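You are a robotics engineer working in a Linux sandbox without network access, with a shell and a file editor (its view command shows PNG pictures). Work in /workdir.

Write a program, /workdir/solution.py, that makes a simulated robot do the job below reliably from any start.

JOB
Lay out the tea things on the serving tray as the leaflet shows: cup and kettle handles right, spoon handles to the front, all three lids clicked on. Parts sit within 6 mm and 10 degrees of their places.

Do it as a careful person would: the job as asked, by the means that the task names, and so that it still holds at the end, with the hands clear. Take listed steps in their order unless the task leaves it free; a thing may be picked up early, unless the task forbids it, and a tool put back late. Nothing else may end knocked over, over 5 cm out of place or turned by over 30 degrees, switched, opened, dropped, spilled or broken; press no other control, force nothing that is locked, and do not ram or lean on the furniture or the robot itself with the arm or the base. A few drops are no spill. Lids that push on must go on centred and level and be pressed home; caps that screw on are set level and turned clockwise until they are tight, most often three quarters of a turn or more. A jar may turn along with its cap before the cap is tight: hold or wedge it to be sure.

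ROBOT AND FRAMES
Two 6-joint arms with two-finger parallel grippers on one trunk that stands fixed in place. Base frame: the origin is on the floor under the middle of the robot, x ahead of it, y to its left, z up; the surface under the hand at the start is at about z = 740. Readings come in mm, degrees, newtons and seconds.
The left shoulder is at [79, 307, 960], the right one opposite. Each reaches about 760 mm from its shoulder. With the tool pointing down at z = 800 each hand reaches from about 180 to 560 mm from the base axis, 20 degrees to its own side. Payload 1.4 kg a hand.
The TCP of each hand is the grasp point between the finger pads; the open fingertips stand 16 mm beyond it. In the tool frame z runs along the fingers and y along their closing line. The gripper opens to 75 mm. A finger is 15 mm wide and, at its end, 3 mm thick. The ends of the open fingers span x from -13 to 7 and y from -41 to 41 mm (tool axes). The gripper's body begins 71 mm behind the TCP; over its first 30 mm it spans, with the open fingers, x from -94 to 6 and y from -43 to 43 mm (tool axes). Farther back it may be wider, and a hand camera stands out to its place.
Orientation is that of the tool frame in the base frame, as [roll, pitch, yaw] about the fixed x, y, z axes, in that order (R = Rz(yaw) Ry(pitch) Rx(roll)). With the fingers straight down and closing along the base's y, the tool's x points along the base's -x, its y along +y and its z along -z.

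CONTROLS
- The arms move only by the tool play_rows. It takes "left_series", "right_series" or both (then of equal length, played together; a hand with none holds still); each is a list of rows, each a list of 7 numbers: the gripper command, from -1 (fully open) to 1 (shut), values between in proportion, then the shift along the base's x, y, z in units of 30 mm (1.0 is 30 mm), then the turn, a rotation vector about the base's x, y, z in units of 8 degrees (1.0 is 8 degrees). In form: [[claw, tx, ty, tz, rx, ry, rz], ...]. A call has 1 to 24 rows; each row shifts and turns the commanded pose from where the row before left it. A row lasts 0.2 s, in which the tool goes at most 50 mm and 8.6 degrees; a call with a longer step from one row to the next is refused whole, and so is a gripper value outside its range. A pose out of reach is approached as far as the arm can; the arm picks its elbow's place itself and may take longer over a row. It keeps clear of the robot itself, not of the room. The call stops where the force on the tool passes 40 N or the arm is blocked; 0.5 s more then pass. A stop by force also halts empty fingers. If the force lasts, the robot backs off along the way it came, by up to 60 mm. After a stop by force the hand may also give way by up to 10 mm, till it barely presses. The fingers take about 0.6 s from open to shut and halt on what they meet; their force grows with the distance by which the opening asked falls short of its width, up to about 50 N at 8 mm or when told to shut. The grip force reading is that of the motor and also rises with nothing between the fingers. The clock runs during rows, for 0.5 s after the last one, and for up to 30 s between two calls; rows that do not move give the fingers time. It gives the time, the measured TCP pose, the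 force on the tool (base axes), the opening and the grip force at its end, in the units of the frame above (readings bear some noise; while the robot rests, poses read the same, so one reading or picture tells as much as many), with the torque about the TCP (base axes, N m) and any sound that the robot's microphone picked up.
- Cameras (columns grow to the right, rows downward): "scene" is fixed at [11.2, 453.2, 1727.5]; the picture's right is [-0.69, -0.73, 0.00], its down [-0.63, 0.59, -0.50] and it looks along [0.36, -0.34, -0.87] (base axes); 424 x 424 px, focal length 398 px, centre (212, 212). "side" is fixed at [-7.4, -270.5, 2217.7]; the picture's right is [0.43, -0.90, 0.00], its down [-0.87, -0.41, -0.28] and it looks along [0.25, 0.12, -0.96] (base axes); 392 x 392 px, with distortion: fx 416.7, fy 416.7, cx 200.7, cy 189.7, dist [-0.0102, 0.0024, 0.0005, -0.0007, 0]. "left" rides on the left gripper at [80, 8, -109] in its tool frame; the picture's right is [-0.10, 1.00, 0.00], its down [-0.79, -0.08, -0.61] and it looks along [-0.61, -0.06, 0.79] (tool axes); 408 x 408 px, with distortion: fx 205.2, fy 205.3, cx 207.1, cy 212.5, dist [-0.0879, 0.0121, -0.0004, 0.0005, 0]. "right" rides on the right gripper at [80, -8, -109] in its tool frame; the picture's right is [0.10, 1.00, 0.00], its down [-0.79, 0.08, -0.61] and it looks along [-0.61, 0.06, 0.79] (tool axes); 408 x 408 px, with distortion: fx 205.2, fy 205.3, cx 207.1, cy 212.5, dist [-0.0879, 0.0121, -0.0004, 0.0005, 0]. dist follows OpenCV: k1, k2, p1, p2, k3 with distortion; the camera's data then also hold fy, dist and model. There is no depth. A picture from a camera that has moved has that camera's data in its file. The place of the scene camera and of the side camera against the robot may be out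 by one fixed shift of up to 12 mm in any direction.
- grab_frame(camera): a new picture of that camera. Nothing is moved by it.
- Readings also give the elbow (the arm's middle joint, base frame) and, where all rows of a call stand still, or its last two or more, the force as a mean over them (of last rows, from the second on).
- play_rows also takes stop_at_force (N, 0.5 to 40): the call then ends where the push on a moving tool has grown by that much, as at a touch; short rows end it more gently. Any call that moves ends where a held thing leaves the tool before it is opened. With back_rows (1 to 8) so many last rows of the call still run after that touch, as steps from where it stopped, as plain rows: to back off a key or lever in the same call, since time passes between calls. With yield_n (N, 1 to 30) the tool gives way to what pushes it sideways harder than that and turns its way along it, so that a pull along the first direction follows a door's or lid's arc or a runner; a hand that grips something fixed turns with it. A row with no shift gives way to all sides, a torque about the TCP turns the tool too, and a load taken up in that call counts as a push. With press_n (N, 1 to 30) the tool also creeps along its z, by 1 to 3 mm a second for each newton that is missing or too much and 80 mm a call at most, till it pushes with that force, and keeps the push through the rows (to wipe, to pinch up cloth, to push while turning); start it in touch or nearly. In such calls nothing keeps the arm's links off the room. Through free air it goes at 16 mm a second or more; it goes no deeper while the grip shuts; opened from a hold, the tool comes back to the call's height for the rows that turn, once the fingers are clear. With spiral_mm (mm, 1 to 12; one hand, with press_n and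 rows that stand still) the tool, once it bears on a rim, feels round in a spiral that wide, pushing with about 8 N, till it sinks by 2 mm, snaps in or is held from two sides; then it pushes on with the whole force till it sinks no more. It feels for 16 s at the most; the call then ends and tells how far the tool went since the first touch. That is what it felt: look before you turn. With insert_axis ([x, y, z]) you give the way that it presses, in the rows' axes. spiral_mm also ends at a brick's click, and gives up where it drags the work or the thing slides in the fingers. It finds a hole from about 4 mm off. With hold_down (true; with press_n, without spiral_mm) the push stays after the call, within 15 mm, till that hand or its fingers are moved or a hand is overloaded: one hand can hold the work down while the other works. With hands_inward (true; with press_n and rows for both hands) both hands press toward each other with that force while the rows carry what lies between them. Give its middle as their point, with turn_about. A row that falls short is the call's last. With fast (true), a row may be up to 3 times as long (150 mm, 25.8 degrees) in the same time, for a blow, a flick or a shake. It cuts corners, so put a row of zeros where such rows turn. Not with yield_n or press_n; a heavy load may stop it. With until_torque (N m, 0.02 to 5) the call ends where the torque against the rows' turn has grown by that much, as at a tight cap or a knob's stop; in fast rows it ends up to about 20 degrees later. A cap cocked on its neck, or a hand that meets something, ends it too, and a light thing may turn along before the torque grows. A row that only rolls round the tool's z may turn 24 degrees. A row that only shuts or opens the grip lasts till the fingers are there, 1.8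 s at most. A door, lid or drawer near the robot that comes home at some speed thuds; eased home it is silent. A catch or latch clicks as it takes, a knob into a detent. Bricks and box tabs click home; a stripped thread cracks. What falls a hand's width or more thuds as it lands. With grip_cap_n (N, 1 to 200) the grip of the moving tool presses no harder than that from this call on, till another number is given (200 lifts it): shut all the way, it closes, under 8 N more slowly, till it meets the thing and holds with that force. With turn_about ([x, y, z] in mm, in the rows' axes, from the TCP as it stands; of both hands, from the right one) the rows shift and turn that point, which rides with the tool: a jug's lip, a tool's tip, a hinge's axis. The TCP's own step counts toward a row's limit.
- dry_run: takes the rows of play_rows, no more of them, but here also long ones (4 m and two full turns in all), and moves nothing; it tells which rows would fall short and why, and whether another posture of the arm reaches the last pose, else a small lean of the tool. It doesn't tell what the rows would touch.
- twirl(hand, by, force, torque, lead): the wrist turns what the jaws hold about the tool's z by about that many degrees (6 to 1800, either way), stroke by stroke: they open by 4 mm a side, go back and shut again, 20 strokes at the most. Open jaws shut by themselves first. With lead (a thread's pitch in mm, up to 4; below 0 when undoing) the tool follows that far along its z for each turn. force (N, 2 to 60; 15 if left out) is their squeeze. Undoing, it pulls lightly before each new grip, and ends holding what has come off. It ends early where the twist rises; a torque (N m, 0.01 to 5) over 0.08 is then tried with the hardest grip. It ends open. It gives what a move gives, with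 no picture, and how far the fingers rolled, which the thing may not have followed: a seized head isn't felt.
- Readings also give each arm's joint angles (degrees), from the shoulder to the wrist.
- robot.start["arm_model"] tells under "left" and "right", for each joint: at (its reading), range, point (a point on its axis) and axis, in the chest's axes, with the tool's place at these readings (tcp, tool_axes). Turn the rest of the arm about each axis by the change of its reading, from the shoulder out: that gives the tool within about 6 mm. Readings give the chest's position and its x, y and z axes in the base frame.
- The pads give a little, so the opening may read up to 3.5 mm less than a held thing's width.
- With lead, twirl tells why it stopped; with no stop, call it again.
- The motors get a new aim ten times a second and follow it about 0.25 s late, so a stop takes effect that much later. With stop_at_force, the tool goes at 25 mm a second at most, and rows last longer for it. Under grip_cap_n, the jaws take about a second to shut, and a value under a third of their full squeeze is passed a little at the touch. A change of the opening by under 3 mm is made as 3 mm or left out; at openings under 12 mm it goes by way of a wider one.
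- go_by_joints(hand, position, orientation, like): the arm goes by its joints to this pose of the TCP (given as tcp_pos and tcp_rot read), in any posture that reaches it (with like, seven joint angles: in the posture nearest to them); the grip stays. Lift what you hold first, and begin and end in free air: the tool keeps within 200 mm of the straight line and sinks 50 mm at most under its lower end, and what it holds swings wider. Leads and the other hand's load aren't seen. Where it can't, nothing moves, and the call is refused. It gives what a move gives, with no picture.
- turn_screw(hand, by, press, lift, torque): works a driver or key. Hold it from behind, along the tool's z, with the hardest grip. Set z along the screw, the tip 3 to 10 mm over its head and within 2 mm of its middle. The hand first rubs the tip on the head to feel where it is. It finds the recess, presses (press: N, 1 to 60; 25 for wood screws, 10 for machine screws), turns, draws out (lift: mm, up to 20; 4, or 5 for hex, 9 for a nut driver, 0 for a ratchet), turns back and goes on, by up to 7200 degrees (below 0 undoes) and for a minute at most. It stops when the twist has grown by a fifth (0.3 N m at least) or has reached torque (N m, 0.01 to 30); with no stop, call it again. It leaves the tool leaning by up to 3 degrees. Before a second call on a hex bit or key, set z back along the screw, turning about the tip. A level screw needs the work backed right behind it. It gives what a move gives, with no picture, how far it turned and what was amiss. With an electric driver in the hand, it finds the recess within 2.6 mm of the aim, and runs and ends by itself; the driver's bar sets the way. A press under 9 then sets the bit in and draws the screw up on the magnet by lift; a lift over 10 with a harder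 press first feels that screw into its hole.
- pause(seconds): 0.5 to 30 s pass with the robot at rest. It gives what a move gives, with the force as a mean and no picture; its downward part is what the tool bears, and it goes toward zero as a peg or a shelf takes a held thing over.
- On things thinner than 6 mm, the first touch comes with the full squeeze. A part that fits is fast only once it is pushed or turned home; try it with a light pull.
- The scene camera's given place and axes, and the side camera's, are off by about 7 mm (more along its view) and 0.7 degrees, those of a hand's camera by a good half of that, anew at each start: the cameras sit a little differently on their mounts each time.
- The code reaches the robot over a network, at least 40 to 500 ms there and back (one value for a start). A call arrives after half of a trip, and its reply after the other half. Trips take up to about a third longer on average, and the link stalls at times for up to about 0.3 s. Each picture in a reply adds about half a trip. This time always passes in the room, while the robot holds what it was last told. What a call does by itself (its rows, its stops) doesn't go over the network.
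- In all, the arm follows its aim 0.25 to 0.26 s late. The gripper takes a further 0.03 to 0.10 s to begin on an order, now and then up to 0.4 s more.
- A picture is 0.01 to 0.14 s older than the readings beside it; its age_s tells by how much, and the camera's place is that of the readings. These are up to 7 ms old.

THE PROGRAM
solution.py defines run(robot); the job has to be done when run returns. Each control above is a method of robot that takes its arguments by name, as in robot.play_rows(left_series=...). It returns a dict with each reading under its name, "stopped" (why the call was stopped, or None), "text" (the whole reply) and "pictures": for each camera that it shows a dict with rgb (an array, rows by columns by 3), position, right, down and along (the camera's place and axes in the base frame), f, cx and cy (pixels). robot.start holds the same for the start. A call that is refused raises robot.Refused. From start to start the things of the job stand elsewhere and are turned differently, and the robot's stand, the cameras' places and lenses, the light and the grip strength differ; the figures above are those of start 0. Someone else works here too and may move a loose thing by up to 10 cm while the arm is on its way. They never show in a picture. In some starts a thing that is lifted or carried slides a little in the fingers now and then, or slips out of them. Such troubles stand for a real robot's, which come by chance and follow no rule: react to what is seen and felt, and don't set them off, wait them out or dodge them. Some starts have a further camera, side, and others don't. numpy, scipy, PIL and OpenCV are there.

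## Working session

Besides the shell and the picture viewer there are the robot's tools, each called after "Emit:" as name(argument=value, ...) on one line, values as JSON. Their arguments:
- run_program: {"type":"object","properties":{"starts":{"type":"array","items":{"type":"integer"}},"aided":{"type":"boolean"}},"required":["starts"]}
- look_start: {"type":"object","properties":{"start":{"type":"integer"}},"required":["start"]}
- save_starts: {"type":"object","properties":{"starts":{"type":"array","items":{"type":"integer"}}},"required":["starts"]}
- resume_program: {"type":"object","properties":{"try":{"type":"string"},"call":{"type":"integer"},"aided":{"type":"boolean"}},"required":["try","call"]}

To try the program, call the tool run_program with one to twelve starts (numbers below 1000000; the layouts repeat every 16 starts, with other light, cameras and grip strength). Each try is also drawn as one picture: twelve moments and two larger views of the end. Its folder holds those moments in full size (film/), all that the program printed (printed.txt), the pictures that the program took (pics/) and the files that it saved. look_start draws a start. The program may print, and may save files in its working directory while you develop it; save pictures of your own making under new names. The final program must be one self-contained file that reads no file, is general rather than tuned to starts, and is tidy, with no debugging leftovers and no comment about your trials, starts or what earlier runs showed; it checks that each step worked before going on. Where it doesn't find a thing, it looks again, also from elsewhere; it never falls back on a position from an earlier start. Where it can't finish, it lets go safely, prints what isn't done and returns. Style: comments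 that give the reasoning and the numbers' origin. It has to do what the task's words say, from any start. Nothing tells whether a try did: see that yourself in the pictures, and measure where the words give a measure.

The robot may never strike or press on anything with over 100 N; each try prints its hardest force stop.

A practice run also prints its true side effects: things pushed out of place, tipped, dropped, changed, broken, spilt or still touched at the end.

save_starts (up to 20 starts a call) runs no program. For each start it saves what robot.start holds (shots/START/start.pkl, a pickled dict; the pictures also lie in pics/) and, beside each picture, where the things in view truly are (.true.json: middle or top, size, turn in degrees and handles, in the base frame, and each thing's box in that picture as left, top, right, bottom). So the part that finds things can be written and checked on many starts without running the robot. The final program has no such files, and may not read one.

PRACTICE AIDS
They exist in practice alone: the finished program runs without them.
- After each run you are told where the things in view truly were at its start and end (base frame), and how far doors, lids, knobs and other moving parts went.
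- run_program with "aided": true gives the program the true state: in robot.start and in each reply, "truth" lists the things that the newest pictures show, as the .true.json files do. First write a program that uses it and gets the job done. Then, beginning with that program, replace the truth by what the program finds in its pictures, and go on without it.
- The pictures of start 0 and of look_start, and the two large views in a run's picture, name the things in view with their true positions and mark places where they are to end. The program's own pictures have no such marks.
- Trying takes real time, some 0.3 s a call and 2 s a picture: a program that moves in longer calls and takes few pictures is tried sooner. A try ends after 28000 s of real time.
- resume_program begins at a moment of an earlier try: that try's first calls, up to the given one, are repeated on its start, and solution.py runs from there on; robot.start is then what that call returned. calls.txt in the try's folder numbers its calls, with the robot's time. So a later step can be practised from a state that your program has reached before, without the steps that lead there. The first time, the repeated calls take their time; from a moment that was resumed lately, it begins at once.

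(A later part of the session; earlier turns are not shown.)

```bash
cd /workdir && cat src/p3_tray.py src/p4_mesh.py
```

```text
# ----------------------------------------------------------------------------------------------
# The tray. Its frame has x to the right and y to the back, as in the leaflet's plan, and z = 0 on
# the table. The raised gold outlines, measured in close-ups, serve as a calibration target.
# ----------------------------------------------------------------------------------------------

TABLE = 740.0
TRAY_FLOOR, RIB_MIDDLE, RIB_TOP = 6.0, 10.8, 11.5
RINGS = {"stand": (-158.3, 86.2, 46.4), "kettle": (130.9, 71.2, 64.8),
         "left saucer": (-147.5, -77.0, 37.5), "right saucer": (18.4, -77.0, 37.5),
         "coaster": (162.0, -98.7, 38.3)}                                 # x, y, radius
FRAMES = {"tea": (-64.8, 86.3, 30.2, 44.3), "sugar": (13.2, 86.3, 30.2, 44.3),
          "left spoon": (-64.8, -77.4, 15.7, 64.3), "right spoon": (100.4, -77.4, 15.7, 64.3),
          "sweet": (162.2, -26.5, 25.4, 13.3)}                            # x, y, half sizes


def rib_distance(xy):
    """Signed distance to the nearest outline's middle line, positive outside."""
    rings, frames = np.array(list(RINGS.values())), np.array(list(FRAMES.values()))
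    xy = xy[..., None, :2]
    d = np.concatenate([norm(xy - rings[:, :2]) - rings[:, 2],
                        (abs(xy - frames[:, :2]) - frames[:, 2:]).max(-1)], -1)
    return np.take_along_axis(d, abs(d).argmin(-1)[..., None], -1)[..., 0]


def grid(half_x, half_y, step, z=0.0):
    x, y = np.meshgrid(np.arange(-half_x, half_x + 1e-6, step),
                       np.arange(-half_y, half_y + 1e-6, step))
    return np.stack([x, y, np.full_like(x, z)], -1)


def gold_points(view, tray, margin):
    """Points on thin gold lines, as they would lie in the plane of the outlines (tray frame)."""
    step = 1.25
    plane = grid(220 + margin, 155 + margin, step, RIB_MIDDLE)
    world = apply(tray, plane.reshape(-1, 3)).reshape(plane.shape)
    rgb = sample(cv2.GaussianBlur(view.rgb, (0, 0), 0.6), view.project(world), np.nan)
    seen = cv2.erode(np.isfinite(rgb[..., 0]).astype(np.uint8), np.ones((7, 7))) > 0
    seen &= unit(view.eye - world)[..., 2] > 0.4
    rgb = np.nan_to_num(rgb)
    light = cv2.GaussianBlur(np.log(rgb[..., 0] + rgb[..., 1] + 20), (0, 0), 0.8)
    thin = light - cv2.morphologyEx(light, cv2.MORPH_OPEN, np.ones((11, 11), np.uint8))
    yellow = ((rgb[..., 0] + rgb[..., 1]) / 2 - rgb[..., 2]) / (rgb.mean(-1) + 10)
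    gold = cv2.GaussianBlur(thin * np.clip(4 * cv2.blur(yellow, (3, 3)), 0, 1), (0, 0), 1.3)
    # A ridge's crest is where the slope across it vanishes.
    gy, gx = np.gradient(gold)
    (gxy, gxx), gyy = np.gradient(gx), np.gradient(gy, axis=0)
    bend = (gxx + gyy) / 2 - np.hypot((gxx - gyy) / 2, gxy)
    angle = np.arctan2(2 * gxy, gxx - gyy) / 2 + np.pi / 2
    across = np.stack([np.cos(angle), np.sin(angle)], -1)
    offset = across * (-(gx * across[..., 0] + gy * across[..., 1])
                       / np.minimum(bend, -1e-9))[..., None]
    crest = seen & (gold > 0.07) & (bend < -0.005) & (abs(offset).max(-1) < 0.55)
    points = plane[crest]
    points[:, :2] += step * offset[crest]
    return points[::2]


def match_outlines(points, reach, swing):
    """The shift and turn of the tray, out of a coarse search, that puts its outlines on points."""
    step, best = 4.0, (-1.0, None)
    pattern = np.exp(-(rib_distance(grid(220, 156, step)) / 6) ** 2).astype(np.float32)
    pattern -= pattern.mean()
    half = np.array([220, 156]) + step * round(reach / step)
    for yaw in np.arange(-swing, swing + 1, 3.0):
        x, y = apply(turn(2, -yaw), points)[:, :2].T
        counts = np.histogram2d(y, x, [np.arange(-h - step / 2, h + step, step)
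                                       for h in half[::-1]])[0]
        _, score, _, at = cv2.minMaxLoc(cv2.matchTemplate(
            np.minimum(counts, 2).astype(np.float32), pattern, cv2.TM_CCORR))
        if score > best[0]:
            best = score, turn(2, yaw) @ shift(*(step * np.array(at) - half + (220, 156)))
    return best[1]


def camera_from_tray(view, tray, reach=40, swing=6):
    """The camera's pose in the tray's frame as the outlines show it, with its covariance.

    None where too little of them is found."""
    points = gold_points(view, tray, reach)
    if len(points) < 100:
        return None
    found = tray @ match_outlines(points, reach, swing)
    camera = inv(found) @ view.pose
    rays = apply(inv(view.pose) @ tray, points) @ camera[:3, :3].T

    def misses(x):
        eye, ray = camera[:3, 3] + x[:3], rays @ nudge(x)[:3, :3].T
        hit = ray * ((RIB_MIDDLE - eye[2]) / ray[:, 2:])
        return rib_distance(eye + hit) * view.focal[0] / norm(hit)

    x = np.zeros(6)
    for scale in (5.0, 2.5, 1.2, 0.5):
        x, info = robust_fit(misses, x, scale, (15, 15, 15, 4, 4, 4), 5)
    good = abs(misses(x)) < 1.0
    if good.sum() < 100 or good.mean() < 0.5:
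        return None
    camera[:3, :3] = nudge(x)[:3, :3] @ camera[:3, :3]
    camera[:3, 3] += x[:3]
    # Neighbouring points share their errors, and the joints have some play of their own.
    return camera, 6 * np.linalg.inv(info) + np.diag(np.square([0.3, 0.3, 0.3, 0.05, 0.05, 0.05]))


def calibrate(sightings, tray):
    """Fit the arms' errors and the tray's pose to sightings: (arm, state, camera, covariance)."""
    arms = list(dict.fromkeys(s[0] for s in sightings))
    size = len(ERROR_SPREAD)
    batches = [[np.array(column) for column in zip(*(s[1] for s in sightings if s[0] is arm))]
               for arm in arms]
    ordered = [s for arm in arms for s in sightings if s[0] is arm]
    seen = np.array([s[2] for s in ordered])
    weights = np.array([np.linalg.cholesky(np.linalg.inv(s[3])).T for s in ordered])

    def misses(x):
        model = inv(tray @ stood(x[0], x[1], 0, x[2])) @ np.concatenate([
            arm.true_from(batch, e) @ arm.mount(e)
            for arm, batch, e in zip(arms, batches, x[3:].reshape(-1, size))])
        turns = Rotation.from_matrix(seen[:, :3, :3] @ model[:, :3, :3].transpose(0, 2, 1))
        off = np.c_[seen[:, :3, 3] - model[:, :3, 3], turns.as_rotvec(degrees=True)]
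        return np.einsum("nij,nj->ni", weights, off).ravel()

    x = np.concatenate([np.zeros(3)] + [arm.errors for arm in arms])
    spread = np.concatenate([(200, 200, 30)] + [ERROR_SPREAD] * len(arms))
    for scale in (30.0, 2.0):
        x, _ = robust_fit(lambda x: misses(x) * 2, x, scale, spread, 3)
    for arm, e in zip(arms, x[3:].reshape(-1, size)):
        arm.errors = e
    return tray @ stood(x[0], x[1], 0, x[2]), np.median(abs(misses(x)))


# ----------------------------------------------------------------------------------------------
# Shapes: coloured quads, lofted between rings of points
# ----------------------------------------------------------------------------------------------


def loft(rings, colours):
    """Quads between successive closed rings, their colours, and the edges with their two quads."""
    rings = np.asarray(rings, float)
    after = np.roll(rings, -1, 1)
    quads = np.stack([rings[:-1], after[:-1], after[1:], rings[1:]], 2)
    index = np.arange(quads[..., 0, 0].size).reshape(quads.shape[:2])
    ends = np.r_[np.stack([rings[1:-1], after[1:-1]], 2), np.stack([rings[:-1], rings[1:]], 2)]
    sides = np.r_[np.stack([index[:-1], index[1:]], 2), np.stack([np.roll(index, 1, 1), index], 2)]
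    colours = np.broadcast_to(np.asarray(colours, float), (len(index), 3))
    return (quads.reshape(-1, 4, 3), np.repeat(colours, index.shape[1], 0), ends.reshape(-1, 2, 3),
            sides.reshape(-1, 2))


def profiled(ring, profile, place):
    """Loft ring(size) along a profile of (size, z) corners, from the foot out, up and in.

    A colour in the profile holds from there on."""
    corners, colours = [], []
    for item in profile:
        if len(item) == 3:
            colour = item
        else:
            corners.append(np.c_[ring(item[0]), np.full(len(ring(0)), item[1])])
            colours.append(colour)
    caps = [np.broadcast_to(c.mean(0), c.shape) for c in (corners[0], corners[-1])]
    return loft(apply(place, [caps[0], *corners, caps[1]]), colours + [colour])


def circle(sides):
    """A polygon whose mean radius is one."""
    a = np.linspace(0, 2 * np.pi, sides, endpoint=False)
    return np.c_[np.cos(a), np.sin(a)] * (1 + (np.pi / sides) ** 2 / 3)


def lathe(*profile, place=np.eye(4), sides=28):
    return profiled(lambda r: r * circle(sides), profile, place)


def slab(half_x, half_y, corner, *profile, place=np.eye(4)):
    """A rounded rectangle, lofted along a profile of (outset, z)."""
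    arc = np.radians((0, 30, 60, 90) if corner else (45,))
    signs = np.repeat([(1, 1), (-1, 1), (-1, -1), (1, -1)], len(arc), 0)
    a = np.concatenate([arc + k * np.pi / 2 for k in range(4)])
    out = np.c_[np.cos(a), np.sin(a)] if corner else signs
    return profiled(lambda d: signs * (half_x - corner, half_y - corner) + out * (corner + d),
                    profile, place)


def box(colour, x, y, z):
    return slab((x[1] - x[0]) / 2, (y[1] - y[0]) / 2, 0, colour, (0, z[0]), (0, z[1]),
                place=shift(np.mean(x), np.mean(y)))


def tube(colour, radius, *path):
    """A round bar along (x, z) corners in the plane y = 0."""
    path = np.insert(np.asarray(path, float), 1, 0, 1)
    side = np.cross((0, 1, 0), unit(np.gradient(path, axis=0)))
    a = np.linspace(0, 2 * np.pi, 10, endpoint=False)[:, None]
    rings = path[:, None] + radius * (np.cos(a) * side[:, None] + np.sin(a) * (0, 1, 0))
    return loft([rings[0] * 0 + path[0], *rings, rings[0] * 0 + path[-1]], colour)


class Shape:
    def __init__(self, *pieces, step=3.5):
        quads, colours, ends, sides = zip(*pieces)
        firsts = np.cumsum([0] + [len(q) for q in quads])
        sides = np.concatenate([s + first for s, first in zip(sides, firsts)])
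        self.quads, ends = np.concatenate(quads), np.concatenate(ends)
        q = self.quads
        self.normals = unit(np.cross(q[:, 2] - q[:, 0], q[:, 3] - q[:, 1]))
        # The room is lit from above: in the pictures an upright face is about 0.7 times as bright.
        self.colours = np.concatenate(colours) * (0.7 + 0.3 * self.normals[:, 2:])
        self.low, self.high = q.min((0, 1)), q.max((0, 1))
        self.middle, self.radius = (self.low + self.high) / 2, norm(self.high - self.low) / 2
        # Points along the edges; those at a crease or a change of colour show from any side.
        along = np.r_[0, np.cumsum(norm(ends[:, 1] - ends[:, 0]))]
        at = np.interp(np.arange(step / 2, along[-1], step), along, np.arange(len(along)))
        self.edge, self.share = at.astype(int), at[:, None] % 1
        start, end = ends[self.edge, 0], ends[self.edge, 1]
        self.ends = ends
        self.points, self.tangents = start + self.share * (end - start), unit(end - start)
        self.sides = sides[self.edge]
        one, two = self.sides.T
        plain = np.concatenate(colours)
        self.marked = ((self.normals[one] * self.normals[two]).sum(1) < 0.6) | (
            norm(plain[one] - plain[two]) > 10)

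    def surface(self, step):
        """Points all over the surface, about step apart."""
        points = []
        for a, b, c, d in self.quads:
            u = np.linspace(0, 1, int(max(norm(b - a), norm(c - d)) / step) + 2)[:, None, None]
            v = np.linspace(0, 1, int(max(norm(d - a), norm(c - b)) / step) + 2)[:, None]
            points.append(((a + u * (b - a)) * (1 - v) + (d + u * (c - d)) * v).reshape(-1, 3))
        points = np.concatenate(points)
        return points[np.unique(np.round(points / step), axis=0, return_index=True)[1]]


def cast(eye, rays, bodies):
    """Distance to, and colour of, what the unit rays from eye meet first among (shape, pose)s."""
    depth, colour = np.full(len(rays), np.inf), np.zeros((len(rays), 3))
    for shape, pose in bodies:
        back = inv(pose)
        local, at = rays @ back[:3, :3].T, apply(back, eye)
        middle = shape.middle - at
        near = np.flatnonzero(middle @ middle - np.maximum(local @ middle, 0) ** 2
                              < shape.radius ** 2)
        if not len(near):
            continue
        height = ((shape.quads[:, 0] - at) * shape.normals).sum(1)
        front = np.flatnonzero(height < 0)
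        if not len(front):
            continue
        corners, local = shape.quads[front] - at, local[near].astype(np.float32)
        walls = np.cross(np.roll(corners, -1, 1), corners).astype(np.float32)
        inside = local @ walls[:, 0].T >= -1e-3
        for k in (1, 2, 3):
            inside &= local @ walls[:, k].T >= -1e-3
        ray, quad = np.nonzero(inside)
        quad = front[quad]
        far = height[quad] / np.minimum((local[ray] * shape.normals[quad]).sum(1), -1e-6)
        order = np.argsort(-far)
        order = order[far[order] < depth[near[ray[order]]]]
        depth[near[ray[order]]], colour[near[ray[order]]] = far[order], shape.colours[quad[order]]
    return depth, colour
```

```bash
cd /workdir && cat src/p5_parts.py
```

```text
# ----------------------------------------------------------------------------------------------
# The things. Sizes and colours were measured in close-ups. Each frame has its origin under the
# thing's middle (under the axis of a cup or kettle), with x toward a handle.
# ----------------------------------------------------------------------------------------------

WHITE, GLAZE, GREY, STEEL, BLACK = (200,) * 3, (230,) * 3, (120,) * 3, (140,) * 3, (45,) * 3
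PINK, GREEN, YELLOW = (205, 150, 170), (55, 120, 70), (195, 180, 45)
BLUE, PURPLE, CORK = (70, 100, 170), (160, 110, 200), (175, 130, 80)
BROWN, GOLD = (105, 68, 60), (165, 135, 75)


def rib(ring):
    return loft([np.c_[ring(d), np.full(len(ring(d)), z)] for d, z in
                 ((2.4, 5), (2.4, 7), (1.4, RIB_TOP), (-1.4, RIB_TOP), (-2.4, 7), (-2.4, 5))], GOLD)


def tray_shape():
    corners = np.array([(1, 1), (-1, 1), (-1, -1), (1, -1)])
    return Shape(slab(220, 154, 19, BROWN, (-4, 0), (0, 16), (-1, 18), (-4, 18), (-10, TRAY_FLOOR)),
                 *[rib(lambda d: circle(28) * (r + d) + (x, y)) for x, y, r in RINGS.values()],
                 *[rib(lambda d: corners * (a + d, b + d) + (x, y)) for x, y, a, b in FRAMES.values()],
                 step=7)


def leaflet_shape():
    """An A3 sheet that leans back by 30 degrees, with its eight pictures of the tray."""
    sheet, print_ = turn(0, 60), np.array([(44, 17), (-38, 28), (-48, -17), (34, -29)])
    middles = [(x, 191) for x in (-147, -47, 53, 153)] + [(-147, 61), (-47, 61), (53, 76)]
    return Shape(slab(210, 148.5, 0, GLAZE, (0, -2), (0, 0), place=sheet @ shift(0, 148.5)),
                 *[profiled(lambda d: print_ + m, ((140, 115, 105), (0, 0), (0, 0.3)), sheet)
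                   for m in middles],
                 slab(43.5, 30.5, 0, BROWN, (0, 0), (0, 0.3), place=sheet @ shift(148.5, 71.5)),
                 box(WHITE, (-210, 210), (150, 300), (0, 250)), step=9)


def tub_shape(label):
    return Shape(slab(25.8, 40, 8, PINK, (-0.8, 0), (0, 40), (-2.8, 40), (170, 115, 135), (-3.4, 2.5)),
                 *[box(label, (x - 0.3, x + 0.3), (-24.6, 24.6), (12.3, 25.8)) for x in (-25.5, 25.5)],
                 *[box(label, (-14.8, 14.8), (y - 0.3, y + 0.3), (12.3, 25.8)) for y in (-39.7, 39.7)])


def pack_shape(colour):
    return Shape(box(colour, (-19.7, 19.7), (-32, 32), (0, 33)),
                 box(GLAZE, (-7.1, 7.1), (-32.3, 32.3), (0, 33.3)))


def lid_shape(label):
    return Shape(box(PINK, (-29.5, 29.5), (-43.2, 43.2), (0, 11)),
                 box(label, (-14.7, 14.7), (-25.5, 25.5), (10.8, 11.2)))


def stand_shape():
    oval = shift(z=26) @ turn(0, 90) @ np.diag([36, 30, 1, 1])
    return Shape(lathe(BLACK, (42, 0), (42, 6.6)),
                 *[lathe(BLACK, (1, y - 1), (1, y + 1), place=oval, sides=20) for y in (-15, 15)])


def kettle_shape():
    return Shape(lathe(BLACK, (58, 0), (59, 7), STEEL, (60, 12), (58, 36), (40.8, 122), BLACK,
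                       (40.8, 132), WHITE, (37.2, 132), (35, 35, 35), (54, 36), (54, 8)),
                 tube(BLACK, 8.8, (45, 117), (74, 119), (97, 101), (102, 76), (97, 49), (78, 35), (64, 35)),
                 loft([[(-40, 0, 115)] * 3, [(-40, 12, 122), (-40, -12, 122), (-46, 0, 98)],
                       [(-66, 0, 124)] * 3], STEEL), step=4.5)


def cup_shape():
    return Shape(lathe(GLAZE, (24.5, 0), (27.5, 3), (29.8, 51), BLUE, (29.9, 55.6), GLAZE,
                       (30, 62.3), (27.6, 62.3), WHITE, (26, 10), (90, 90, 90)),
                 tube(GLAZE, 3.7, (28, 52), (40, 54), (47, 49), (51.5, 39), (46, 27), (38, 21), (26, 20)))


def glass_shape():
    """All that shows of the glass for sure is its dark rim."""
    return Shape(loft([np.c_[circle(28) * r, np.full(28, z)] for r, z in
                       ((27.4, 91), (30, 91), (30, 92), (27.4, 92), (27.4, 91), (30, 91))], BLACK))


def sweet_shape():
    corners = np.array([(0, 1, 1), (0, -1, 1), (0, -1, -1), (0, 1, -1)])
    wing = [corners * (0, y, z) + (x, 0, 7) for x, y, z in
            ((10, 0, 0), (10, 4, 2), (20.3, 8.5, 1), (20.3, 0, 0))]
    return Shape(slab(11.2, 8.1, 4, PURPLE, (-3, 0), (0, 3), (0, 11.5), (-3, 14.5)),
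                 *[loft(apply(turn(2, a), wing), PURPLE) for a in (0, 180)], step=2.5)


def spoon_shape():
    return Shape(slab(6, 31.7, 0, BLACK, (-1, 0), (0, 2), (0, 9.3), (-1.5, 11), place=shift(0, -26.8)),
                 box(STEEL, (-2.5, 2.5), (5, 25), (4, 6)),
                 lathe(STEEL, (0.6, 0), (1, 5), (0.6, 7), sides=16,
                       place=shift(0, 41.7) @ np.diag([12, 17, 1, 1])))


# -- ways to take hold

TILTS = (-35, -20, 0, 15, 28, 38, 46, 52, 57, 60, 62.5)     # positive with the camera below


def pinches(width, spots, headings, tilts=TILTS, skews=(), spare=22):
    """Grasps with the fingers upright on two sides: (open pose, shut pose, width, opening, cost).

    A spot is (x, y, height of the fingertips, cost). A skew grasp comes down turned away from the
    thing's sides, and turns the thing into line as it shuts."""
    grasps = []
    for (x, y, low, cost), heading, tilt in itertools.product(spots, headings, tilts):
        T = tool(heading, tilt)
        pad, tips = apply(T, (-3, 0, 8)), apply(T, [(5.5, 0, 16), (-11.5, 0, 16)])
        T[:3, 3] = x - pad[0], y - pad[1], low - tips[:, 2].min()
        cost += (tilt / (38 if tilt > 0 else 25)) ** 2
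        grasps.append((T, T, width, min(width + spare, OPEN), cost))
        for skew in skews if tilt > 25 else ():
            for sign in (-1, 1):
                grasps.append((stood(x, y, 0, sign * skew) @ shift(-x, -y) @ T, T, width,
                               min(width + spare + skew, OPEN), cost + 2 + skew / 8))
    return grasps


def rim_pinches():
    """The saucer is wider than the jaws: one finger slides under its rim, the other lies on it."""
    grasps = []
    for tilt, roll, slant in itertools.product((62, 56, 50, 44, 38, 30), (90, -90), (0, -20, 20, -35, 35)):
        T = tool(0, tilt, roll)
        up, down = T[:3, 1] * np.sign(T[2, 1]), T[:3, 2].copy()
        T = T @ turn(1, slant)
        # The lower finger passes 2.5 mm under the rim's edge, and stops 1.5 mm above the ground.
        depth = (12.5 - 5.5 * up[2]) / -down[2] - 8.5 * abs(np.sin(np.radians(slant)))
        T[:3, 3] = (-58, 0, 14) + (18 / 2 - 2.5) * up + depth * down - apply(T, (-3, 0, 16))
        grasps.append((T, T, 3.5, 18, ((62 - tilt) / 10) ** 2 + abs(slant) / 15))
    return grasps


def kettle_pinches():
    """On its rim, between handle and spout, with the pads leaning inward as its wall does."""
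    lean = about((38.7, 0, 129), turn(1, -7))
    return [(turn(2, a) @ lean @ T, turn(2, a) @ lean @ T, *rest)
            for a in (*range(-135, -44, 15), *range(45, 136, 15))
            for T, _, *rest in pinches(5, [(38.7, 0, 117, 0)], (-90, 90), (0, 15, 28, 38), spare=23)]


def hanging(grasp):
    """A pinched saucer in the tool frame: it turns until its wall (22 degrees steep) lies flat
    between the pads, so it hangs with its far side low."""
    out = unit(apply(grasp, (-3, 0, 12)) * (1, 1, 0))
    wall = np.r_[-np.sin(np.radians(22)) * out[:2], np.cos(np.radians(22))]
    pads, point = grasp[:3, 1] * np.sign(grasp[2, 1]), 56 * out + (0, 0, 15)
    held = inv(grasp) @ about(point, nudge([0, 0, 0, *np.degrees(np.arccos(wall @ pads))
                                            * unit(np.cross(wall, pads))]))
    return shift(y=-apply(held, point)[1]) @ held


def loosened(width):
    """The opening that lets a thing go."""
    return np.clip(width + 9, 15, OPEN)


class Kind:
    """period: the turn after which it is the same again (0 if round); level: the height of its
    clearest outline; foot: the radius that it stands within; weight and squeeze in N."""

    def __init__(self, name, shape, period, level, foot=0, weight=0, squeeze=0, grasps=(), count=1):
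        self.name, self.shape, self.period, self.level = name, shape, period, level
        self.foot, self.weight, self.squeeze, self.count = foot, weight, squeeze, count
        self.turns = turn(2, np.arange(0, 360, period or 15))
        self.skin = shape.surface(1.8).astype(np.float32)
        self.twin = None
        self.entry = 22.0 if name == "saucer" else 0.0      # how far the fingers slide in sideways
        # Tubs and spoon frames leave no room for fingers: the last millimetres are a drop.
        self.drop = {"tea pack": 16, "sugar pack": 16, "spoon": 3}.get(name, 0)
        if grasps:
            opens, shuts, self.widths, self.openings, self.costs = map(np.array, zip(*grasps))
            self.opens, self.shuts = self.turns @ opens[:, None], self.turns @ shuts[:, None]
            self.skew = abs(opens - shuts).max((1, 2)) > 0
            self.loose = loosened(self.widths)
            self.bulk = shape.surface(9)
            self.bulk = np.r_[self.bulk, self.bulk[::2] * (1, 1, 0)]


def make_kinds():
    kinds = [
        Kind("tray", tray_shape(), 360, 18),
        Kind("leaflet", leaflet_shape(), 360, 0),
        Kind("basket", Shape(slab(156.5, 116.5, 26, GREY, (-10, 0), (0, 62.5), STEEL, (-3, 62.5), GREY,
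                                  (-13, 4)), step=7), 180, 62),
        Kind("stand", stand_shape(), 180, 6, 42, 1.0, 25, pinches(
            32, [(0, 0, 26, 0), (-14, 0, 30, 1.5), (-24, 0, 26, 3)], (0,), skews=(20, 35, 50))),
        Kind("kettle", kettle_shape(), 360, 132, 60, 3.0, 50, kettle_pinches()),
        Kind("napkin pack", Shape(box(WHITE, (-50, 50), (-10.5, 10.5), (0, 66)),
                                  box(BLUE, (-12.8, 12.8), (-10.8, 10.8), (0, 66.3))),
             180, 66, 51, 0.3, 15, pinches(21, [(0, 0, 52, 0)], (0,), TILTS[:6])),
        Kind("kettle lid", Shape(lathe(BLACK, (36, 0), (39, 4), (39, 11), WHITE, (35.2, 12), BLACK,
                                       (8.5, 15), (12, 26), (11.5, 31))),
             0, 12, 37, 0.4, 40, pinches(23, [(0, 0, 16.5, 0)], (0,), spare=28)),
        Kind("coaster", Shape(lathe(CORK, (34, 0), (34, 13), (29.8, 13), (29.8, 3))),
             0, 13, 34, 0.2, 15, pinches(68, [(0, 0, 6.5, 0)], (0,))),
        Kind("sweet", sweet_shape(), 180, 9, 22, 0.1, 6,
             pinches(16, [(0, 0, 6.5, 0)], (0,), skews=(20, 35))),
        Kind("saucer", Shape(lathe(GLAZE, (33, 0), (34, 4), (58, 14), (58, 16.5), (52.8, 16.5), BLUE,
                                   (50, 15.4), GLAZE, (27.6, 7.5), (26, 5), sides=36)),
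             0, 16, 34, 1.2, 45, rim_pinches(), count=2),
        Kind("spoon", spoon_shape(), 360, 9, 60, 0.2, 25, pinches(
            12, [(0, -12, 3.5, 0), (0, -30, 3.5, 1), (0, -48, 3.5, 2.5)], (-90, 90), skews=(20, 35),
            spare=18), count=2),
        Kind("glass", glass_shape(), 0, 92, 26, 1.2, 20, pinches(60, [(0, 0, 70, 0)], (0,))),
        Kind("cup", cup_shape(), 360, 62, 26, 1.2, 25, pinches(
            60, [(0, 0, 40, 0)], (0, 20, 40, -20, -40, 180, 160, 140, 200, 220)), count=2)]
    for name, colour in (("tea", GREEN), ("sugar", YELLOW)):
        kinds += [
            Kind(name + " tub", tub_shape(colour), 180, 40, 45, 0.4, 20, pinches(
                52, [(0, 0, 21, 0), (0, -16, 24, 1.5), (0, -29, 29, 3)], (90,), skews=(12, 20))
                + pinches(3, [(0, 38.6, 27, 4)], (0, 180), TILTS[2:8], skews=(20,), spare=18)),
            Kind(name + " pack", pack_shape(colour), 180, 33, 38, 0.3, 15, pinches(
                39.5, [(0, 0, 23, 0), (0, -14, 23, 1.5), (0, -24, 23, 3)], (90,), skews=(20, 35))
                + pinches(64, [(0, 0, 23, 1), (-11, 0, 23, 3)], (0,))),
            Kind(name + " lid", lid_shape(colour), 180, 11, 52, 0.2, 40, pinches(
                59, [(0, 0, 2, 0), (0, 10, 2, 1), (0, 20, 2, 2), (0, -25, 2, 4)], (90,), skews=(12,)))]
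    for tea, sugar in zip(kinds[-6:-3], kinds[-3:]):
        tea.twin, sugar.twin = sugar, tea
    return {kind.name: kind for kind in kinds}


class Thing:
    def __init__(self, kind, pose):
        self.kind, self.pose = kind, pose
        self.place = None        # the place of the leaflet's plan that it has been laid in

    @property
    def body(self):
        return self.kind.shape, self.pose

    @property
    def middle(self):
        return apply(self.pose, self.kind.shape.middle)

    def covers(self, points):
        """Which of the points lie over or under the thing."""
        local, shape = apply(inv(self.pose), points)[..., :2], self.kind.shape
        if self.kind.period in (0, 360) and abs(shape.low[0] - shape.low[1]) < 9:
            return norm(local) < -shape.low[1]
        return ((local > shape.low[:2]) & (local < shape.high[:2])).all(-1)
```

```bash
cd /workdir && cat src/p6_see.py src/p7_plan.py
```

```text
# ----------------------------------------------------------------------------------------------
# Seeing: a shape's pose is fitted so that its edges fall on like steps of colour in the pictures
# ----------------------------------------------------------------------------------------------


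def twists(frame, points):
    """How the points move for 1 mm along, and one degree about, each of the frame's axes."""
    axes = frame[:3, :3].T[:, None]
    return np.r_[np.broadcast_to(axes, (3, len(points), 3)),
                 np.radians(np.cross(axes, points - frame[:3, 3]))]


def outline(shape, pose, view, others):
    """The shape's edge points that the view shows: their indices, their places, the edges' normals
    in the picture and the step of colour to expect there."""
    facing = ((apply(inv(pose), view.eye) - shape.quads[:, 0]) * shape.normals).sum(1) > 0
    one, two = facing[shape.sides].T
    index = np.flatnonzero((one != two) | (one & shape.marked))
    points, tangents = apply(pose, shape.points[index]), shape.tangents[index] @ pose[:3, :3].T
    uv, rays, far = view.project(points), unit(points - view.eye), norm(points - view.eye)
    across = np.cross(rays, tangents)
    keep = (view.free(uv) > 4) & (norm(across) > 0.3)
    keep[keep] = cast(view.eye, rays[keep], [(shape, pose)])[0] > far[keep] - 1
    index, points, tangents, uv, rays, far, across = (
        a[keep] for a in (index, points, tangents, uv, rays, far, across))
    across = unit(across) / view.focal[0]
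    rays = unit(np.r_[rays - across, rays + across])
    own, colour = cast(view.eye, rays, [(shape, pose)])
    depth, behind = cast(view.eye, rays, others)
    behind[np.isinf(depth)] = WHITE
    # What the shape rests on may seem to cut into it by a few millimetres.
    colour = np.where((own < depth + 3)[:, None], colour, behind).reshape(2, -1, 3) @ OPPONENT
    keep = (depth.reshape(2, -1).min(0) > far - 4) & np.isfinite(own.reshape(2, -1)).any(0)
    normals = unit(view.project(points + tangents) - uv)[:, ::-1] * (1, -1)
    normals *= np.sign(((view.project(points + 200 * across) - uv) * normals).sum(1))[:, None]
    steps = (colour[1] - colour[0]) / (colour[..., :1].mean(0) + 30)
    return index[keep], points[keep], normals[keep], steps[keep]


class Evidence:
    """What lies across each expected edge of some bodies, in half pixels up to reach either way."""

    def __init__(self, bodies, views, others, frame, reach):
        self.offsets = np.arange(-2 * reach, 2 * reach + 1) / 2
        wide = np.arange(-2 * reach - 2, 2 * reach + 3) / 2
        rates, lines, steps, trust = [], [], [], []
        for view, (k, (shape, pose)) in itertools.product(views, enumerate(bodies)):
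            index, points, normals, step = outline(shape, pose, view, bodies[:k] + bodies[k + 1:] + others)
            uv = view.project(points)
            rates.append(((view.project(points + 0.1 * twists(frame, points)) - uv)
                          * normals).sum(-1).T / 0.1)
            places = uv[:, None] + wide[:, None] * normals[:, None]
            along = normals[:, None, ::-1] * (0.9, -0.9)
            lines.append((sample(view.lab, places + along, np.nan)
                          + sample(view.lab, places - along, np.nan)) / 2)
            steps.append(step)
            # Edges at the foot, where a shadow lies, count less; so do those far from the frame.
            trust.append(np.where(shape.points[index, 2] < 2.5, 0.3, 1)
                         / (1 + (norm(points - frame[:3, 3]) / 150) ** 2))
        self.rates, lines, steps, trust = map(np.concatenate, (rates, lines, steps, trust))
        size = norm(steps)[:, None]
        change = np.nan_to_num(lines[:, 4:] - lines[:, :-4])
        level = np.nan_to_num((lines[:, 4:, 0] + lines[:, :-4, 0]) / 2) + 30
        # Where both sides are expected alike, shading decides which is the brighter.
        self.rise = np.where(size > 0.2, np.einsum("nsc,nc->ns", change, unit(steps)),
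                             abs(change[..., 0]))
        alike = np.clip(self.rise / (norm(change) + 1e-6), 0, 1) ** 3
        strength = (self.rise / level / (0.03 + 0.17 * size)) ** 2
        self.quality = alike * strength / (1 + strength)
        self.weight = np.clip(size[:, 0] / 0.35, 0.4, 1) * trust
        self.peaks = np.zeros_like(self.rise, bool)
        self.peaks[:, 1:-1] = (self.rise[:, 1:-1] > self.rise[:, :-2]) & (
            self.rise[:, 1:-1] >= self.rise[:, 2:])

    def search(self, twists, blur):
        """The support that the edges give to each of the twists."""
        support = cv2.GaussianBlur((self.quality * self.peaks).astype(np.float32), (0, 0),
                                   2 * blur, sigmaY=0.01) * 5 * blur
        support = np.minimum(support, 1) * self.weight[:, None].astype(np.float32)
        support[:, [0, -1]] = 0
        sums, firsts = [], np.arange(len(support)) * len(self.offsets)
        for some in np.array_split(twists, len(twists) // 2000 + 1):
            slots = np.clip(2 * (some @ self.rates.T - self.offsets[0]) + 0.5, 0, len(self.offsets) - 1)
            sums.append(support.ravel()[slots.astype(int) + firsts].sum(1))
        return np.concatenate(sums)

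    def nearest(self, expected, scale):
        """The best edge near each expected offset: its offset and its quality."""
        liking = self.quality * self.peaks * np.exp(-((self.offsets - expected[:, None]) / scale) ** 2 / 2)
        rows, slot = np.arange(len(liking)), np.clip(liking.argmax(1), 1, len(self.offsets) - 2)
        before, top, after = (self.rise[rows, slot + k] for k in (-1, 0, 1))
        fine = np.clip((after - before) / np.maximum(4 * top - 2 * (before + after), 1e-6), -0.5, 0.5)
        return self.offsets[slot] + fine / 2, (self.quality * self.peaks)[rows, slot]


def fit(bodies, views, others, spread, frame=None, window=None):
    """Fit (shape, pose)s as one to the views, from a guess that may be off by spread along and about
    the axes of frame (the first's own, if none). A window of twists is searched first.

    Gives the first's pose, the share of the edges that are found, and how many are in sight."""
    frame = bodies[0][1] if frame is None else frame
    held, total = [inv(frame) @ pose for _, pose in bodies], np.zeros(6)
    stages = [(5, 2.0), (3, 1.0)] if window is None else [(0, 0), (4, 1.5), (3, 1.0)]
    for reach, scale in stages:
        if not reach:
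            pixel = min(norm(view.eye - frame[:3, 3]) / view.focal[0] for view in views)
            span = norm(window[:, :3]).max() + np.radians(norm(window[:, 3:]).max()) * bodies[0][0].radius
        seen = Evidence([(shape, frame @ T) for (shape, _), T in zip(bodies, held)], views, others, frame,
                        reach or int(min(span / pixel, 30)) + 3)
        if len(seen.weight) < 12:
            return frame @ held[0], 0.0, 0
        x = np.zeros(6)
        if not reach:
            x = window[(seen.search(window, 1.2) * (1 - 0.01 * norm(window / spread) ** 2)).argmax()]
        for _ in range(3 if reach else 0):
            offsets, quality = seen.nearest(seen.rates @ x, scale)
            # Errors run alike along an edge, so a point counts as if it were 1.5 pixels off.
            w = seen.weight * quality / (1 + ((offsets - seen.rates @ x) / scale * 1.5) ** 2) / 1.5 ** 2
            prior = 1 / np.square(spread)
            x = np.linalg.solve((seen.rates.T * w) @ seen.rates + np.diag(prior),
                                (seen.rates.T * w) @ offsets - prior * total)
        frame, total = frame @ nudge(x), total + x
    found = quality * np.exp(-(offsets - seen.rates @ x) ** 2 / 2 / 1.2 ** 2)
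    return frame @ held[0], found @ seen.weight / seen.weight.sum(), seen.weight.sum()


def window(*axes):
    """All twists made of the given (limit, step) or None along and about x, y and z."""
    ranges = [np.arange(-(a[0] // a[1]), a[0] // a[1] + 1) * a[1] if a else [0.0] for a in axes]
    return np.stack(np.meshgrid(*ranges), -1).reshape(-1, 6)


# -- finding things without a guess

CELL = 2.5


def plan_edges(kind):
    """The kind's level outline from above: points, normals and steps of colour.

    Short sides count as much as long ones, lest any long line pass for a slim thing."""
    view = View(dict(rgb=np.zeros((8, 8, 3)), f=500, cx=200, cy=200), shift(z=900) @ turn(0, 180))
    view.room = np.full((400, 400), 9, np.float32)
    ground = Shape(box((160, 160, 160), (-400, 400), (-400, 400), (-2, -1)), step=900)
    _, points, normals, steps = outline(kind.shape, np.eye(4), view, [(ground, np.eye(4))])
    keep = (abs(points[:, 2] - kind.level) < 5) & (norm(steps) > 0.1)
    points, normals, steps = points[keep, :2], normals[keep] * (1, -1), steps[keep]
    weight = np.minimum(norm(steps), 0.5)
    weight = weight / (np.square(normals @ normals.T) @ weight)
    return points, normals, unit(steps) * (weight / weight.sum())[:, None]


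def plan_gradients(views, plane):
    """The pictures' steps of colour, laid onto a level grid and averaged: an outline at just that
    height falls on the same cells in all of them."""
    total, count = np.zeros((2, *plane.shape), np.float32), np.zeros(plane.shape[:2], np.float32)
    for view in views:
        coarse = view.project(plane[::4, ::4]).astype(np.float32)
        uv = sample(coarse, np.stack(np.indices(plane.shape[:2])[::-1], -1) / 4, -99)
        lab = cv2.GaussianBlur(sample(view.lab, uv), (0, 0), 0.7)
        steps = np.array(np.gradient(lab, axis=(1, 0))) / (lab[..., :1] + 30)
        rays = view.eye - plane
        weight = (view.free(uv) > 4) * (rays[..., 2] / norm(rays) ** 2 * 300).clip(0) ** 3
        total += steps * (weight / np.sqrt(np.square(steps).sum((0, 3)) + 0.03 ** 2))[..., None]
        count += weight
    return (total / (count + 0.02)[..., None]).transpose(0, 3, 1, 2)


def guesses(kind, views, middle, half, ground, yaws, most, taken):
    """The likeliest upright poses of a kind within a rectangle of the table, off the taken things."""
    margin = kind.shape.radius
    plane = grid(half[0] + margin, half[1] + margin, CELL, ground + kind.level) + (*middle, 0)
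    size = [fft.next_fast_len(n, True) for n in plane.shape[:2]]
    spectrum = fft.rfft2(plan_gradients(views, plane), size)
    points, normals, steps = plan_edges(kind)
    scores = []
    for yaw in yaws:
        R = turn(2, yaw)[:2, :2]
        column, row = np.round(-points @ R.T / CELL).astype(int).T
        pattern = np.zeros((*size, 2, 3), np.float32)
        np.add.at(pattern, (row, column), (normals @ R.T)[:, :, None] * steps[:, None])
        scores.append(fft.irfft2((spectrum * fft.rfft2(pattern.transpose(2, 3, 0, 1))).sum((0, 1)), size))
    scores = np.array(scores)[:, :plane.shape[0], :plane.shape[1]]
    best, found = scores.max(0) * (abs(plane[..., :2] - middle) < half).all(-1), []
    for thing in taken:
        best[thing.covers(plane)] = 0
    while len(found) < most and best.max() > 0.1:
        at = np.unravel_index(best.argmax(), best.shape)
        found.append((best[at], stood(*plane[at][:2], ground, yaws[scores[:, at[0], at[1]].argmax()])))
        best[norm(plane - plane[at]) < 0.45 * margin] = 0
    return found


def best_views(views, point, count=3):
    """The views that show the point nearest, and clear of the fingers."""
    def merit(view):
        far = norm(point - view.eye)
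        return min(view.free(view.project(point)) * far / view.focal[0], 45) / far ** 1.5
    return [view for view in sorted(views, key=merit, reverse=True)[:count] if merit(view) > 0]


def likeness(shape, pose, views, others):
    """How well the colours on and around the shape go with those that it would show there."""
    seen, expected = [], []
    for view in views:
        middle = apply(pose, shape.middle)
        along = unit(middle - view.eye)
        right = unit(np.cross(view.pose[:3, 1], along))
        points = middle + (shape.radius + 8) * grid(1, 1, 0.05)[..., :2] @ [right, np.cross(along, right)]
        rays = unit(points - view.eye).reshape(-1, 3)
        own, colour = cast(view.eye, rays, [(shape, pose)])
        depth, behind = cast(view.eye, rays, others)
        behind[np.isinf(depth)] = WHITE
        shown = np.isfinite(own) & (own < depth + 3)
        uv = view.project(points)
        keep = (cv2.dilate(shown.reshape(41, 41).astype(np.uint8), np.ones((7, 7))) > 0) & (view.free(uv) > 3)
        if keep.sum() > 20:
            for pile, rgb in ((seen, sample(view.rgb, uv)[keep]),
                              (expected, np.where(shown[:, None], colour, behind)[keep.ravel()])):
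                tone = np.log(rgb + 25) @ OPPONENT
                pile.append(tone - tone.mean(0))
    return unit(np.concatenate(seen).ravel()) @ unit(np.concatenate(expected).ravel()) if seen else 0.0


# The upper side of a handle as (x, z), the width that it shows within, and whether it is brighter
# (1) or darker (-1) than what lies behind it.
HANDLES = {"cup": ([(34, 55), (37, 56), (40, 56), (43, 55), (46, 52.5), (49, 49), (51, 44)], 7.5, 1),
           "kettle": ([(56, 120), (64, 120), (72, 120), (80, 116), (88, 110), (96, 102), (101, 85)], 14, -1)}


def handle_turns(kind, pose, views):
    """The turns of a round body at which the pictures show a ridge where its handle would be."""
    path, width, sign = HANDLES[kind.name]
    yaws = np.arange(0, 360, 1.5)
    lines = apply(pose @ turn(2, yaws), [(x, y, z) for y in (-width, 0, width) for x, z in path])
    left, crest, right = np.split(lines, 3, 1)
    total, count = 0, 3
    for view in views:
        uv, rays, far = view.project(lines), unit(crest - view.eye), norm(crest - view.eye)
        a, b, c = np.split(sign * np.log(sample(view.lab, uv)[..., 0] + 15), 3, 1)
        body = Shape(lathe(WHITE, (kind.foot, 0), (path[0][0] - 0.7 * width, kind.level)), step=99)
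        clear = cast(view.eye, rays.reshape(-1, 3), [(body, pose)])[0].reshape(far.shape) > far - 3
        weight = (clear * (view.free(uv).reshape(len(yaws), 3, -1).min(1) > 2)
                  * np.square(norm(np.cross(rays, unit(right - left))) * 250 / far))
        total += (np.tanh(np.minimum(b - a, b - c) / 0.15).clip(-0.3) * weight).sum(1)
        count += weight.sum(1)
    ridge, turns = sum(np.roll(total / count, k) * (3 - abs(k)) for k in range(-2, 3)), []
    while len(turns) < 4 and ridge.max() > (0.5 * turns[0][0] if turns else -9):
        turns.append((ridge.max(), yaws[ridge.argmax()]))
        ridge[abs(wrap(yaws - turns[-1][1])) < 20] = -9
    return [yaw for _, yaw in turns]


UPRIGHT = np.array([6, 6, 0.6, 0.2, 0.2, 8])      # how far a guess at a standing thing may be off


def around(kind, reach=4.5):
    """The window in which a standing thing is looked for near a guess."""
    return window((reach, 1.5), (reach, 1.5), None, None, None, (12, 3) if kind.period else None)


def find(kind, views, middle, half, ground, things, taken):
    """Things of a kind within a rectangle of the table: (score, thing), the likeliest first.

    ground tells the height that a thing stands at; the taken things leave no room for it."""
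    round_body = kind.name in ("cup", "kettle", "stand") or not kind.period
    yaws = [0] if round_body else np.arange(0, kind.period, max(300 / kind.shape.radius, 4))
    bodies, found = [thing.body for thing in things], []
    most = 10 if kind.name in ("spoon", "sweet") else 4
    for _, pose in guesses(kind, views, middle, half, ground(middle), yaws, most, taken):
        pose[2, 3] = ground(pose[:2, 3])
        near = best_views(views, apply(pose, kind.shape.middle))
        if not near:
            continue
        turns = range(0, 180, 20) if kind.name == "stand" else [0]
        if kind.name in HANDLES:
            pose = fit([(kind.shape, pose)], near, bodies, UPRIGHT, window=around(kind))[0]
            turns = handle_turns(kind, pose, near)
        for yaw in turns:
            T, score, _ = fit([(kind.shape, pose @ turn(2, yaw))], near, bodies, UPRIGHT,
                              window=around(kind))
            alike = likeness(kind.shape, T, near, bodies)
            # The two tubs, packs and lids differ in their colour alone.
            if not kind.twin or alike > likeness(kind.twin.shape, T, near, bodies):
                found.append((score * (1 + alike) / 2, Thing(kind, T)))
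    best = []
    for score, thing in sorted(found, key=lambda entry: -entry[0]):
        points = apply(thing.pose, kind.skin[::40])
        if all(other.covers(points).mean() < 0.15 for _, other in best):
            best.append((score, thing))
    return best


# ----------------------------------------------------------------------------------------------
# Room to move: everything stands on the table, so a map of heights tells what is in the way
# ----------------------------------------------------------------------------------------------

MAP_ORIGIN, MAP_CELL, MAP_SIZE = np.array([40.0, -800.0]), 2.0, (470, 820)
MARGINS = np.array([1, 3, 5, 8, 12, 17, 24], np.float32)


def hand_points():
    """Points on the shut gripper, the side that each opens to, and the clearance it needs."""
    points, sides = [], []
    for k, rings in enumerate(hand_solids(0)):
        middles = np.broadcast_to(rings.mean(1, keepdims=True), rings.shape)
        skin = Shape(loft([middles[0], *rings, middles[-1]], BLACK)).surface(8 if k < 2 else 14)
        points.append(np.r_[skin, rings.reshape(-1, 3)])
        sides += [(1, -1)[k] if k < 2 else 0] * len(points[-1])
    points = np.concatenate(points).astype(np.float32)
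    return points, np.array(sides, np.float32), np.minimum(0.4 + 0.035 * (16 - points[:, 2]), 4.5)


HAND_POINTS, HAND_SIDES, HAND_NEEDS = hand_points()


class Terrain:
    def __init__(self, things, unknown=None):
        """unknown: a function that marks the cells where nothing has been looked at yet."""
        x, y = (MAP_ORIGIN + MAP_CELL * np.stack(np.indices(MAP_SIZE), -1)).transpose(2, 0, 1)
        height = np.full(MAP_SIZE, TABLE, np.float32)
        if unknown:
            # Nothing is taller than the kettle, but for the leaflet at the back.
            height[unknown(x, y)] = TABLE + 140
            height = np.maximum(height, np.minimum(TABLE + (x - 580) * 1.73, TABLE + 260)).astype(np.float32)
        for thing in things:
            points = apply(thing.pose, thing.kind.skin)
            np.maximum.at(height, self.cells(points), points[:, 2].astype(np.float32))
            if thing.kind.name == "basket":
                # The room's wall runs along the far side of the basket.
                height[y > thing.pose[1, 3] + 150] = 1400
        # The robot's own board and its shoulders, as dry runs toward them showed.
        height[(x < 160) & (abs(y) < 445)] = 864
        height[(x < 120) & (abs(y) < 365)] = 1060
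        self.top = height
        # The highest thing within each of the margins.
        self.near = np.stack([cv2.dilate(height, cv2.getStructuringElement(
            cv2.MORPH_ELLIPSE, (2 * int(r / MAP_CELL) + 1,) * 2)) for r in MARGINS], -1)

    @staticmethod
    def cells(points):
        return tuple(np.clip((points[..., k] - MAP_ORIGIN[k]) / MAP_CELL + 0.5, 0, MAP_SIZE[k] - 1)
                     .astype(np.int32) for k in (0, 1))

    def clearance(self, points):
        """About how far the points are from anything, up to the widest margin."""
        i, j = self.cells(points)
        out = np.full(i.shape, MARGINS[-1])
        close = points[..., 2] - self.near[i, j, -1] < MARGINS[-1]
        above = points[close][:, 2:] - self.near[i[close], j[close]]
        out[close] = np.maximum(above, np.r_[-99, MARGINS[:-1]]).min(1)
        return out

    def room(self, arm, q, gaps):
        """For each posture: the least clearance beyond what is needed, and the same without the
        fingertips, which have to go close."""
        F = links(arm.hand, q)
        T = arm.true(q).astype(np.float32)
        points = apply(T, HAND_POINTS) + HAND_SIDES[:, None] * (
            T[:, :3, 1] * np.reshape(gaps, (-1, 1)).astype(np.float32) / 2)[:, None]
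        slack = self.clearance(points) - HAND_NEEDS
        # The forearm and wrist, as a chain of balls of 45 mm radius.
        joints = np.stack([F[4], F[3], 0.7 * F[3] + 0.3 * F[2]], 1)[..., :3, 3]
        balls = joints[:, :, None] + [(0, 0, -45), (30, 0, -30), (-30, 0, -30), (0, 30, -30), (0, -30, -30)]
        forearm = np.where(balls[..., 0] > 200, self.clearance(balls), 99).min((1, 2)) - 7
        return (np.minimum(slack.min(1), forearm),
                np.minimum(slack[:, HAND_POINTS[:, 2] < -25].min(1), forearm))


def within_reach(q):
    """Clear of the joints' limits, with the elbow bent enough to go some millimetres farther."""
    return (leeway(q) > 4) & (np.nan_to_num(q[..., 2], nan=-99) > Q_MIN[2] + 10)


def rate(arm, terrain, poses, gaps, entry=0.0, slack=0.2):
    """What speaks against each pose as one to take or leave a thing in; inf if it can't be done.

    The hand comes from above, and for the last entry mm along its fingers."""
    shape = poses.shape[:-2]
    poses, gaps = poses.reshape(-1, 4, 4), np.broadcast_to(gaps, shape).ravel()
    cost = np.full(len(poses), np.inf)
    can = np.flatnonzero(leeway(inverse(arm.hand, poses)) > 0)
    q, above = arm.solve(poses[can]), arm.solve(shift(z=45) @ poses[can] @ shift(z=-entry))
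    keep = within_reach(q) & (leeway(above) > 2)
    can, q = can[keep], q[keep]
    for first in range(0, len(can), 400):
        some, at = can[first:first + 400], q[first:first + 400]
        tight, wide = terrain.room(arm, at, gaps[some])
        if entry:
            tight = np.minimum(tight, terrain.room(
                arm, np.nan_to_num(arm.solve(poses[some] @ shift(z=-entry))), gaps[some])[0])
        cost[some] = np.where(tight > -slack, 5 / (1.5 + wide.clip(0)) - tight.clip(None, 0) + 6 / leeway(at)
                              + (25 / (at[:, 2] - Q_MIN[2])) ** 2 + (at[:, 4] / 70) ** 2, np.inf)
    return cost.reshape(shape)


def line(arm, start, end, step=20.0):
    """Joint angles that lead the tool straight from one true pose to another."""
    off = between(start, end)
    count = int(max(norm(off[:3]), 4 * norm(off[3:])) / step) + 1
    poses = np.array([nudge(off * k / count) for k in range(1, count + 1)])
    poses[:, :3, :3], poses[:, :3, 3] = poses[:, :3, :3] @ start[:3, :3], poses[:, :3, 3] + start[:3, 3]
    return arm.solve(poses)


def route(arm, terrain, goal, gap, carried=None):
    """Legs of joint angles to the true pose goal: straight up, across, and straight down.

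    carried: points of a held thing, in the tool's frame."""
    start, best = arm.pose, (-np.inf, None)
    top = max(start[2, 3], goal[2, 3])
    for height, lean in sorted(itertools.product((0, 20, 45, 75, 110, 150, 200), (0, 7, 15, 26)),
                               key=lambda option: option[0] + 12 * option[1]):
        legs = []
        for end, q in ((start, arm.q), (goal, arm.solve(goal))):
            rise = line(arm, end, shift(z=top + height - end[2, 3]) @ end)
            # As far up as the joints allow.
            legs.append(np.vstack([q, rise[:np.argmin(np.r_[leeway(rise) > 1, False])]]))
        corners = [legs[0][-1], legs[1][-1]]
        if lean:
            corners[1:1] = [np.clip(q + lean * np.array([0, -1, 0.2, 0.8, 0, 0]), Q_MIN + 2, Q_MAX - 2)
                            for q in corners]
        across = np.vstack([np.linspace(a, b, int(abs(b - a).max() / 2.5) + 2)
                            for a, b in zip(corners, corners[1:])])
        room = terrain.room(arm, across, gap)[0]
        if carried is not None:
            room = np.minimum(room, terrain.clearance(apply(arm.true(across), carried)).min(1) - 4)
        # The arm cuts corners by up to 12 mm when it is well under way.
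        places = forward(arm.hand, across)[:, :3, 3]
        under_way = np.minimum(*(norm(places - places[k]) + 3 * abs(across - across[k]).max(1)
                                 for k in (0, -1)))
        slack = (room - np.minimum(0.3 * under_way, 12)).min()
        if slack > best[0]:
            best = slack, [legs[0], across, legs[1][::-1]]
        if slack >= 0:
            break
    if best[0] < -9:
        raise Blocked("no clear way")
    return best[1]


def viewpoints(arm, terrain, target, distances, gap=OPEN):
    """Reachable poses, with room around them, whose camera sees target above the fingertips."""
    heading, tilt, roll, far = np.array(list(itertools.product(
        range(-100, 101, 20), (0, 15, 30, 45), range(-90, 91, 30), distances))).T
    poses = tool(heading, tilt, roll)
    sight = poses[:, :3, :3] @ unit(np.array([-0.28, 0, 0.96]))
    poses[:, :3, 3] = target - sight * far[:, None] - poses[:, :3, :3] @ mount_of(arm.hand)[:3, 3]
    q = arm.solve(poses)
    keep = np.flatnonzero(within_reach(q) & (leeway(q) > 8) & (sight[:, 2] < -0.55))
    if len(keep):
        keep = keep[terrain.room(arm, q[keep], gap)[0] > 15]
    return poses[keep], q[keep], -sight[keep, 2]
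```

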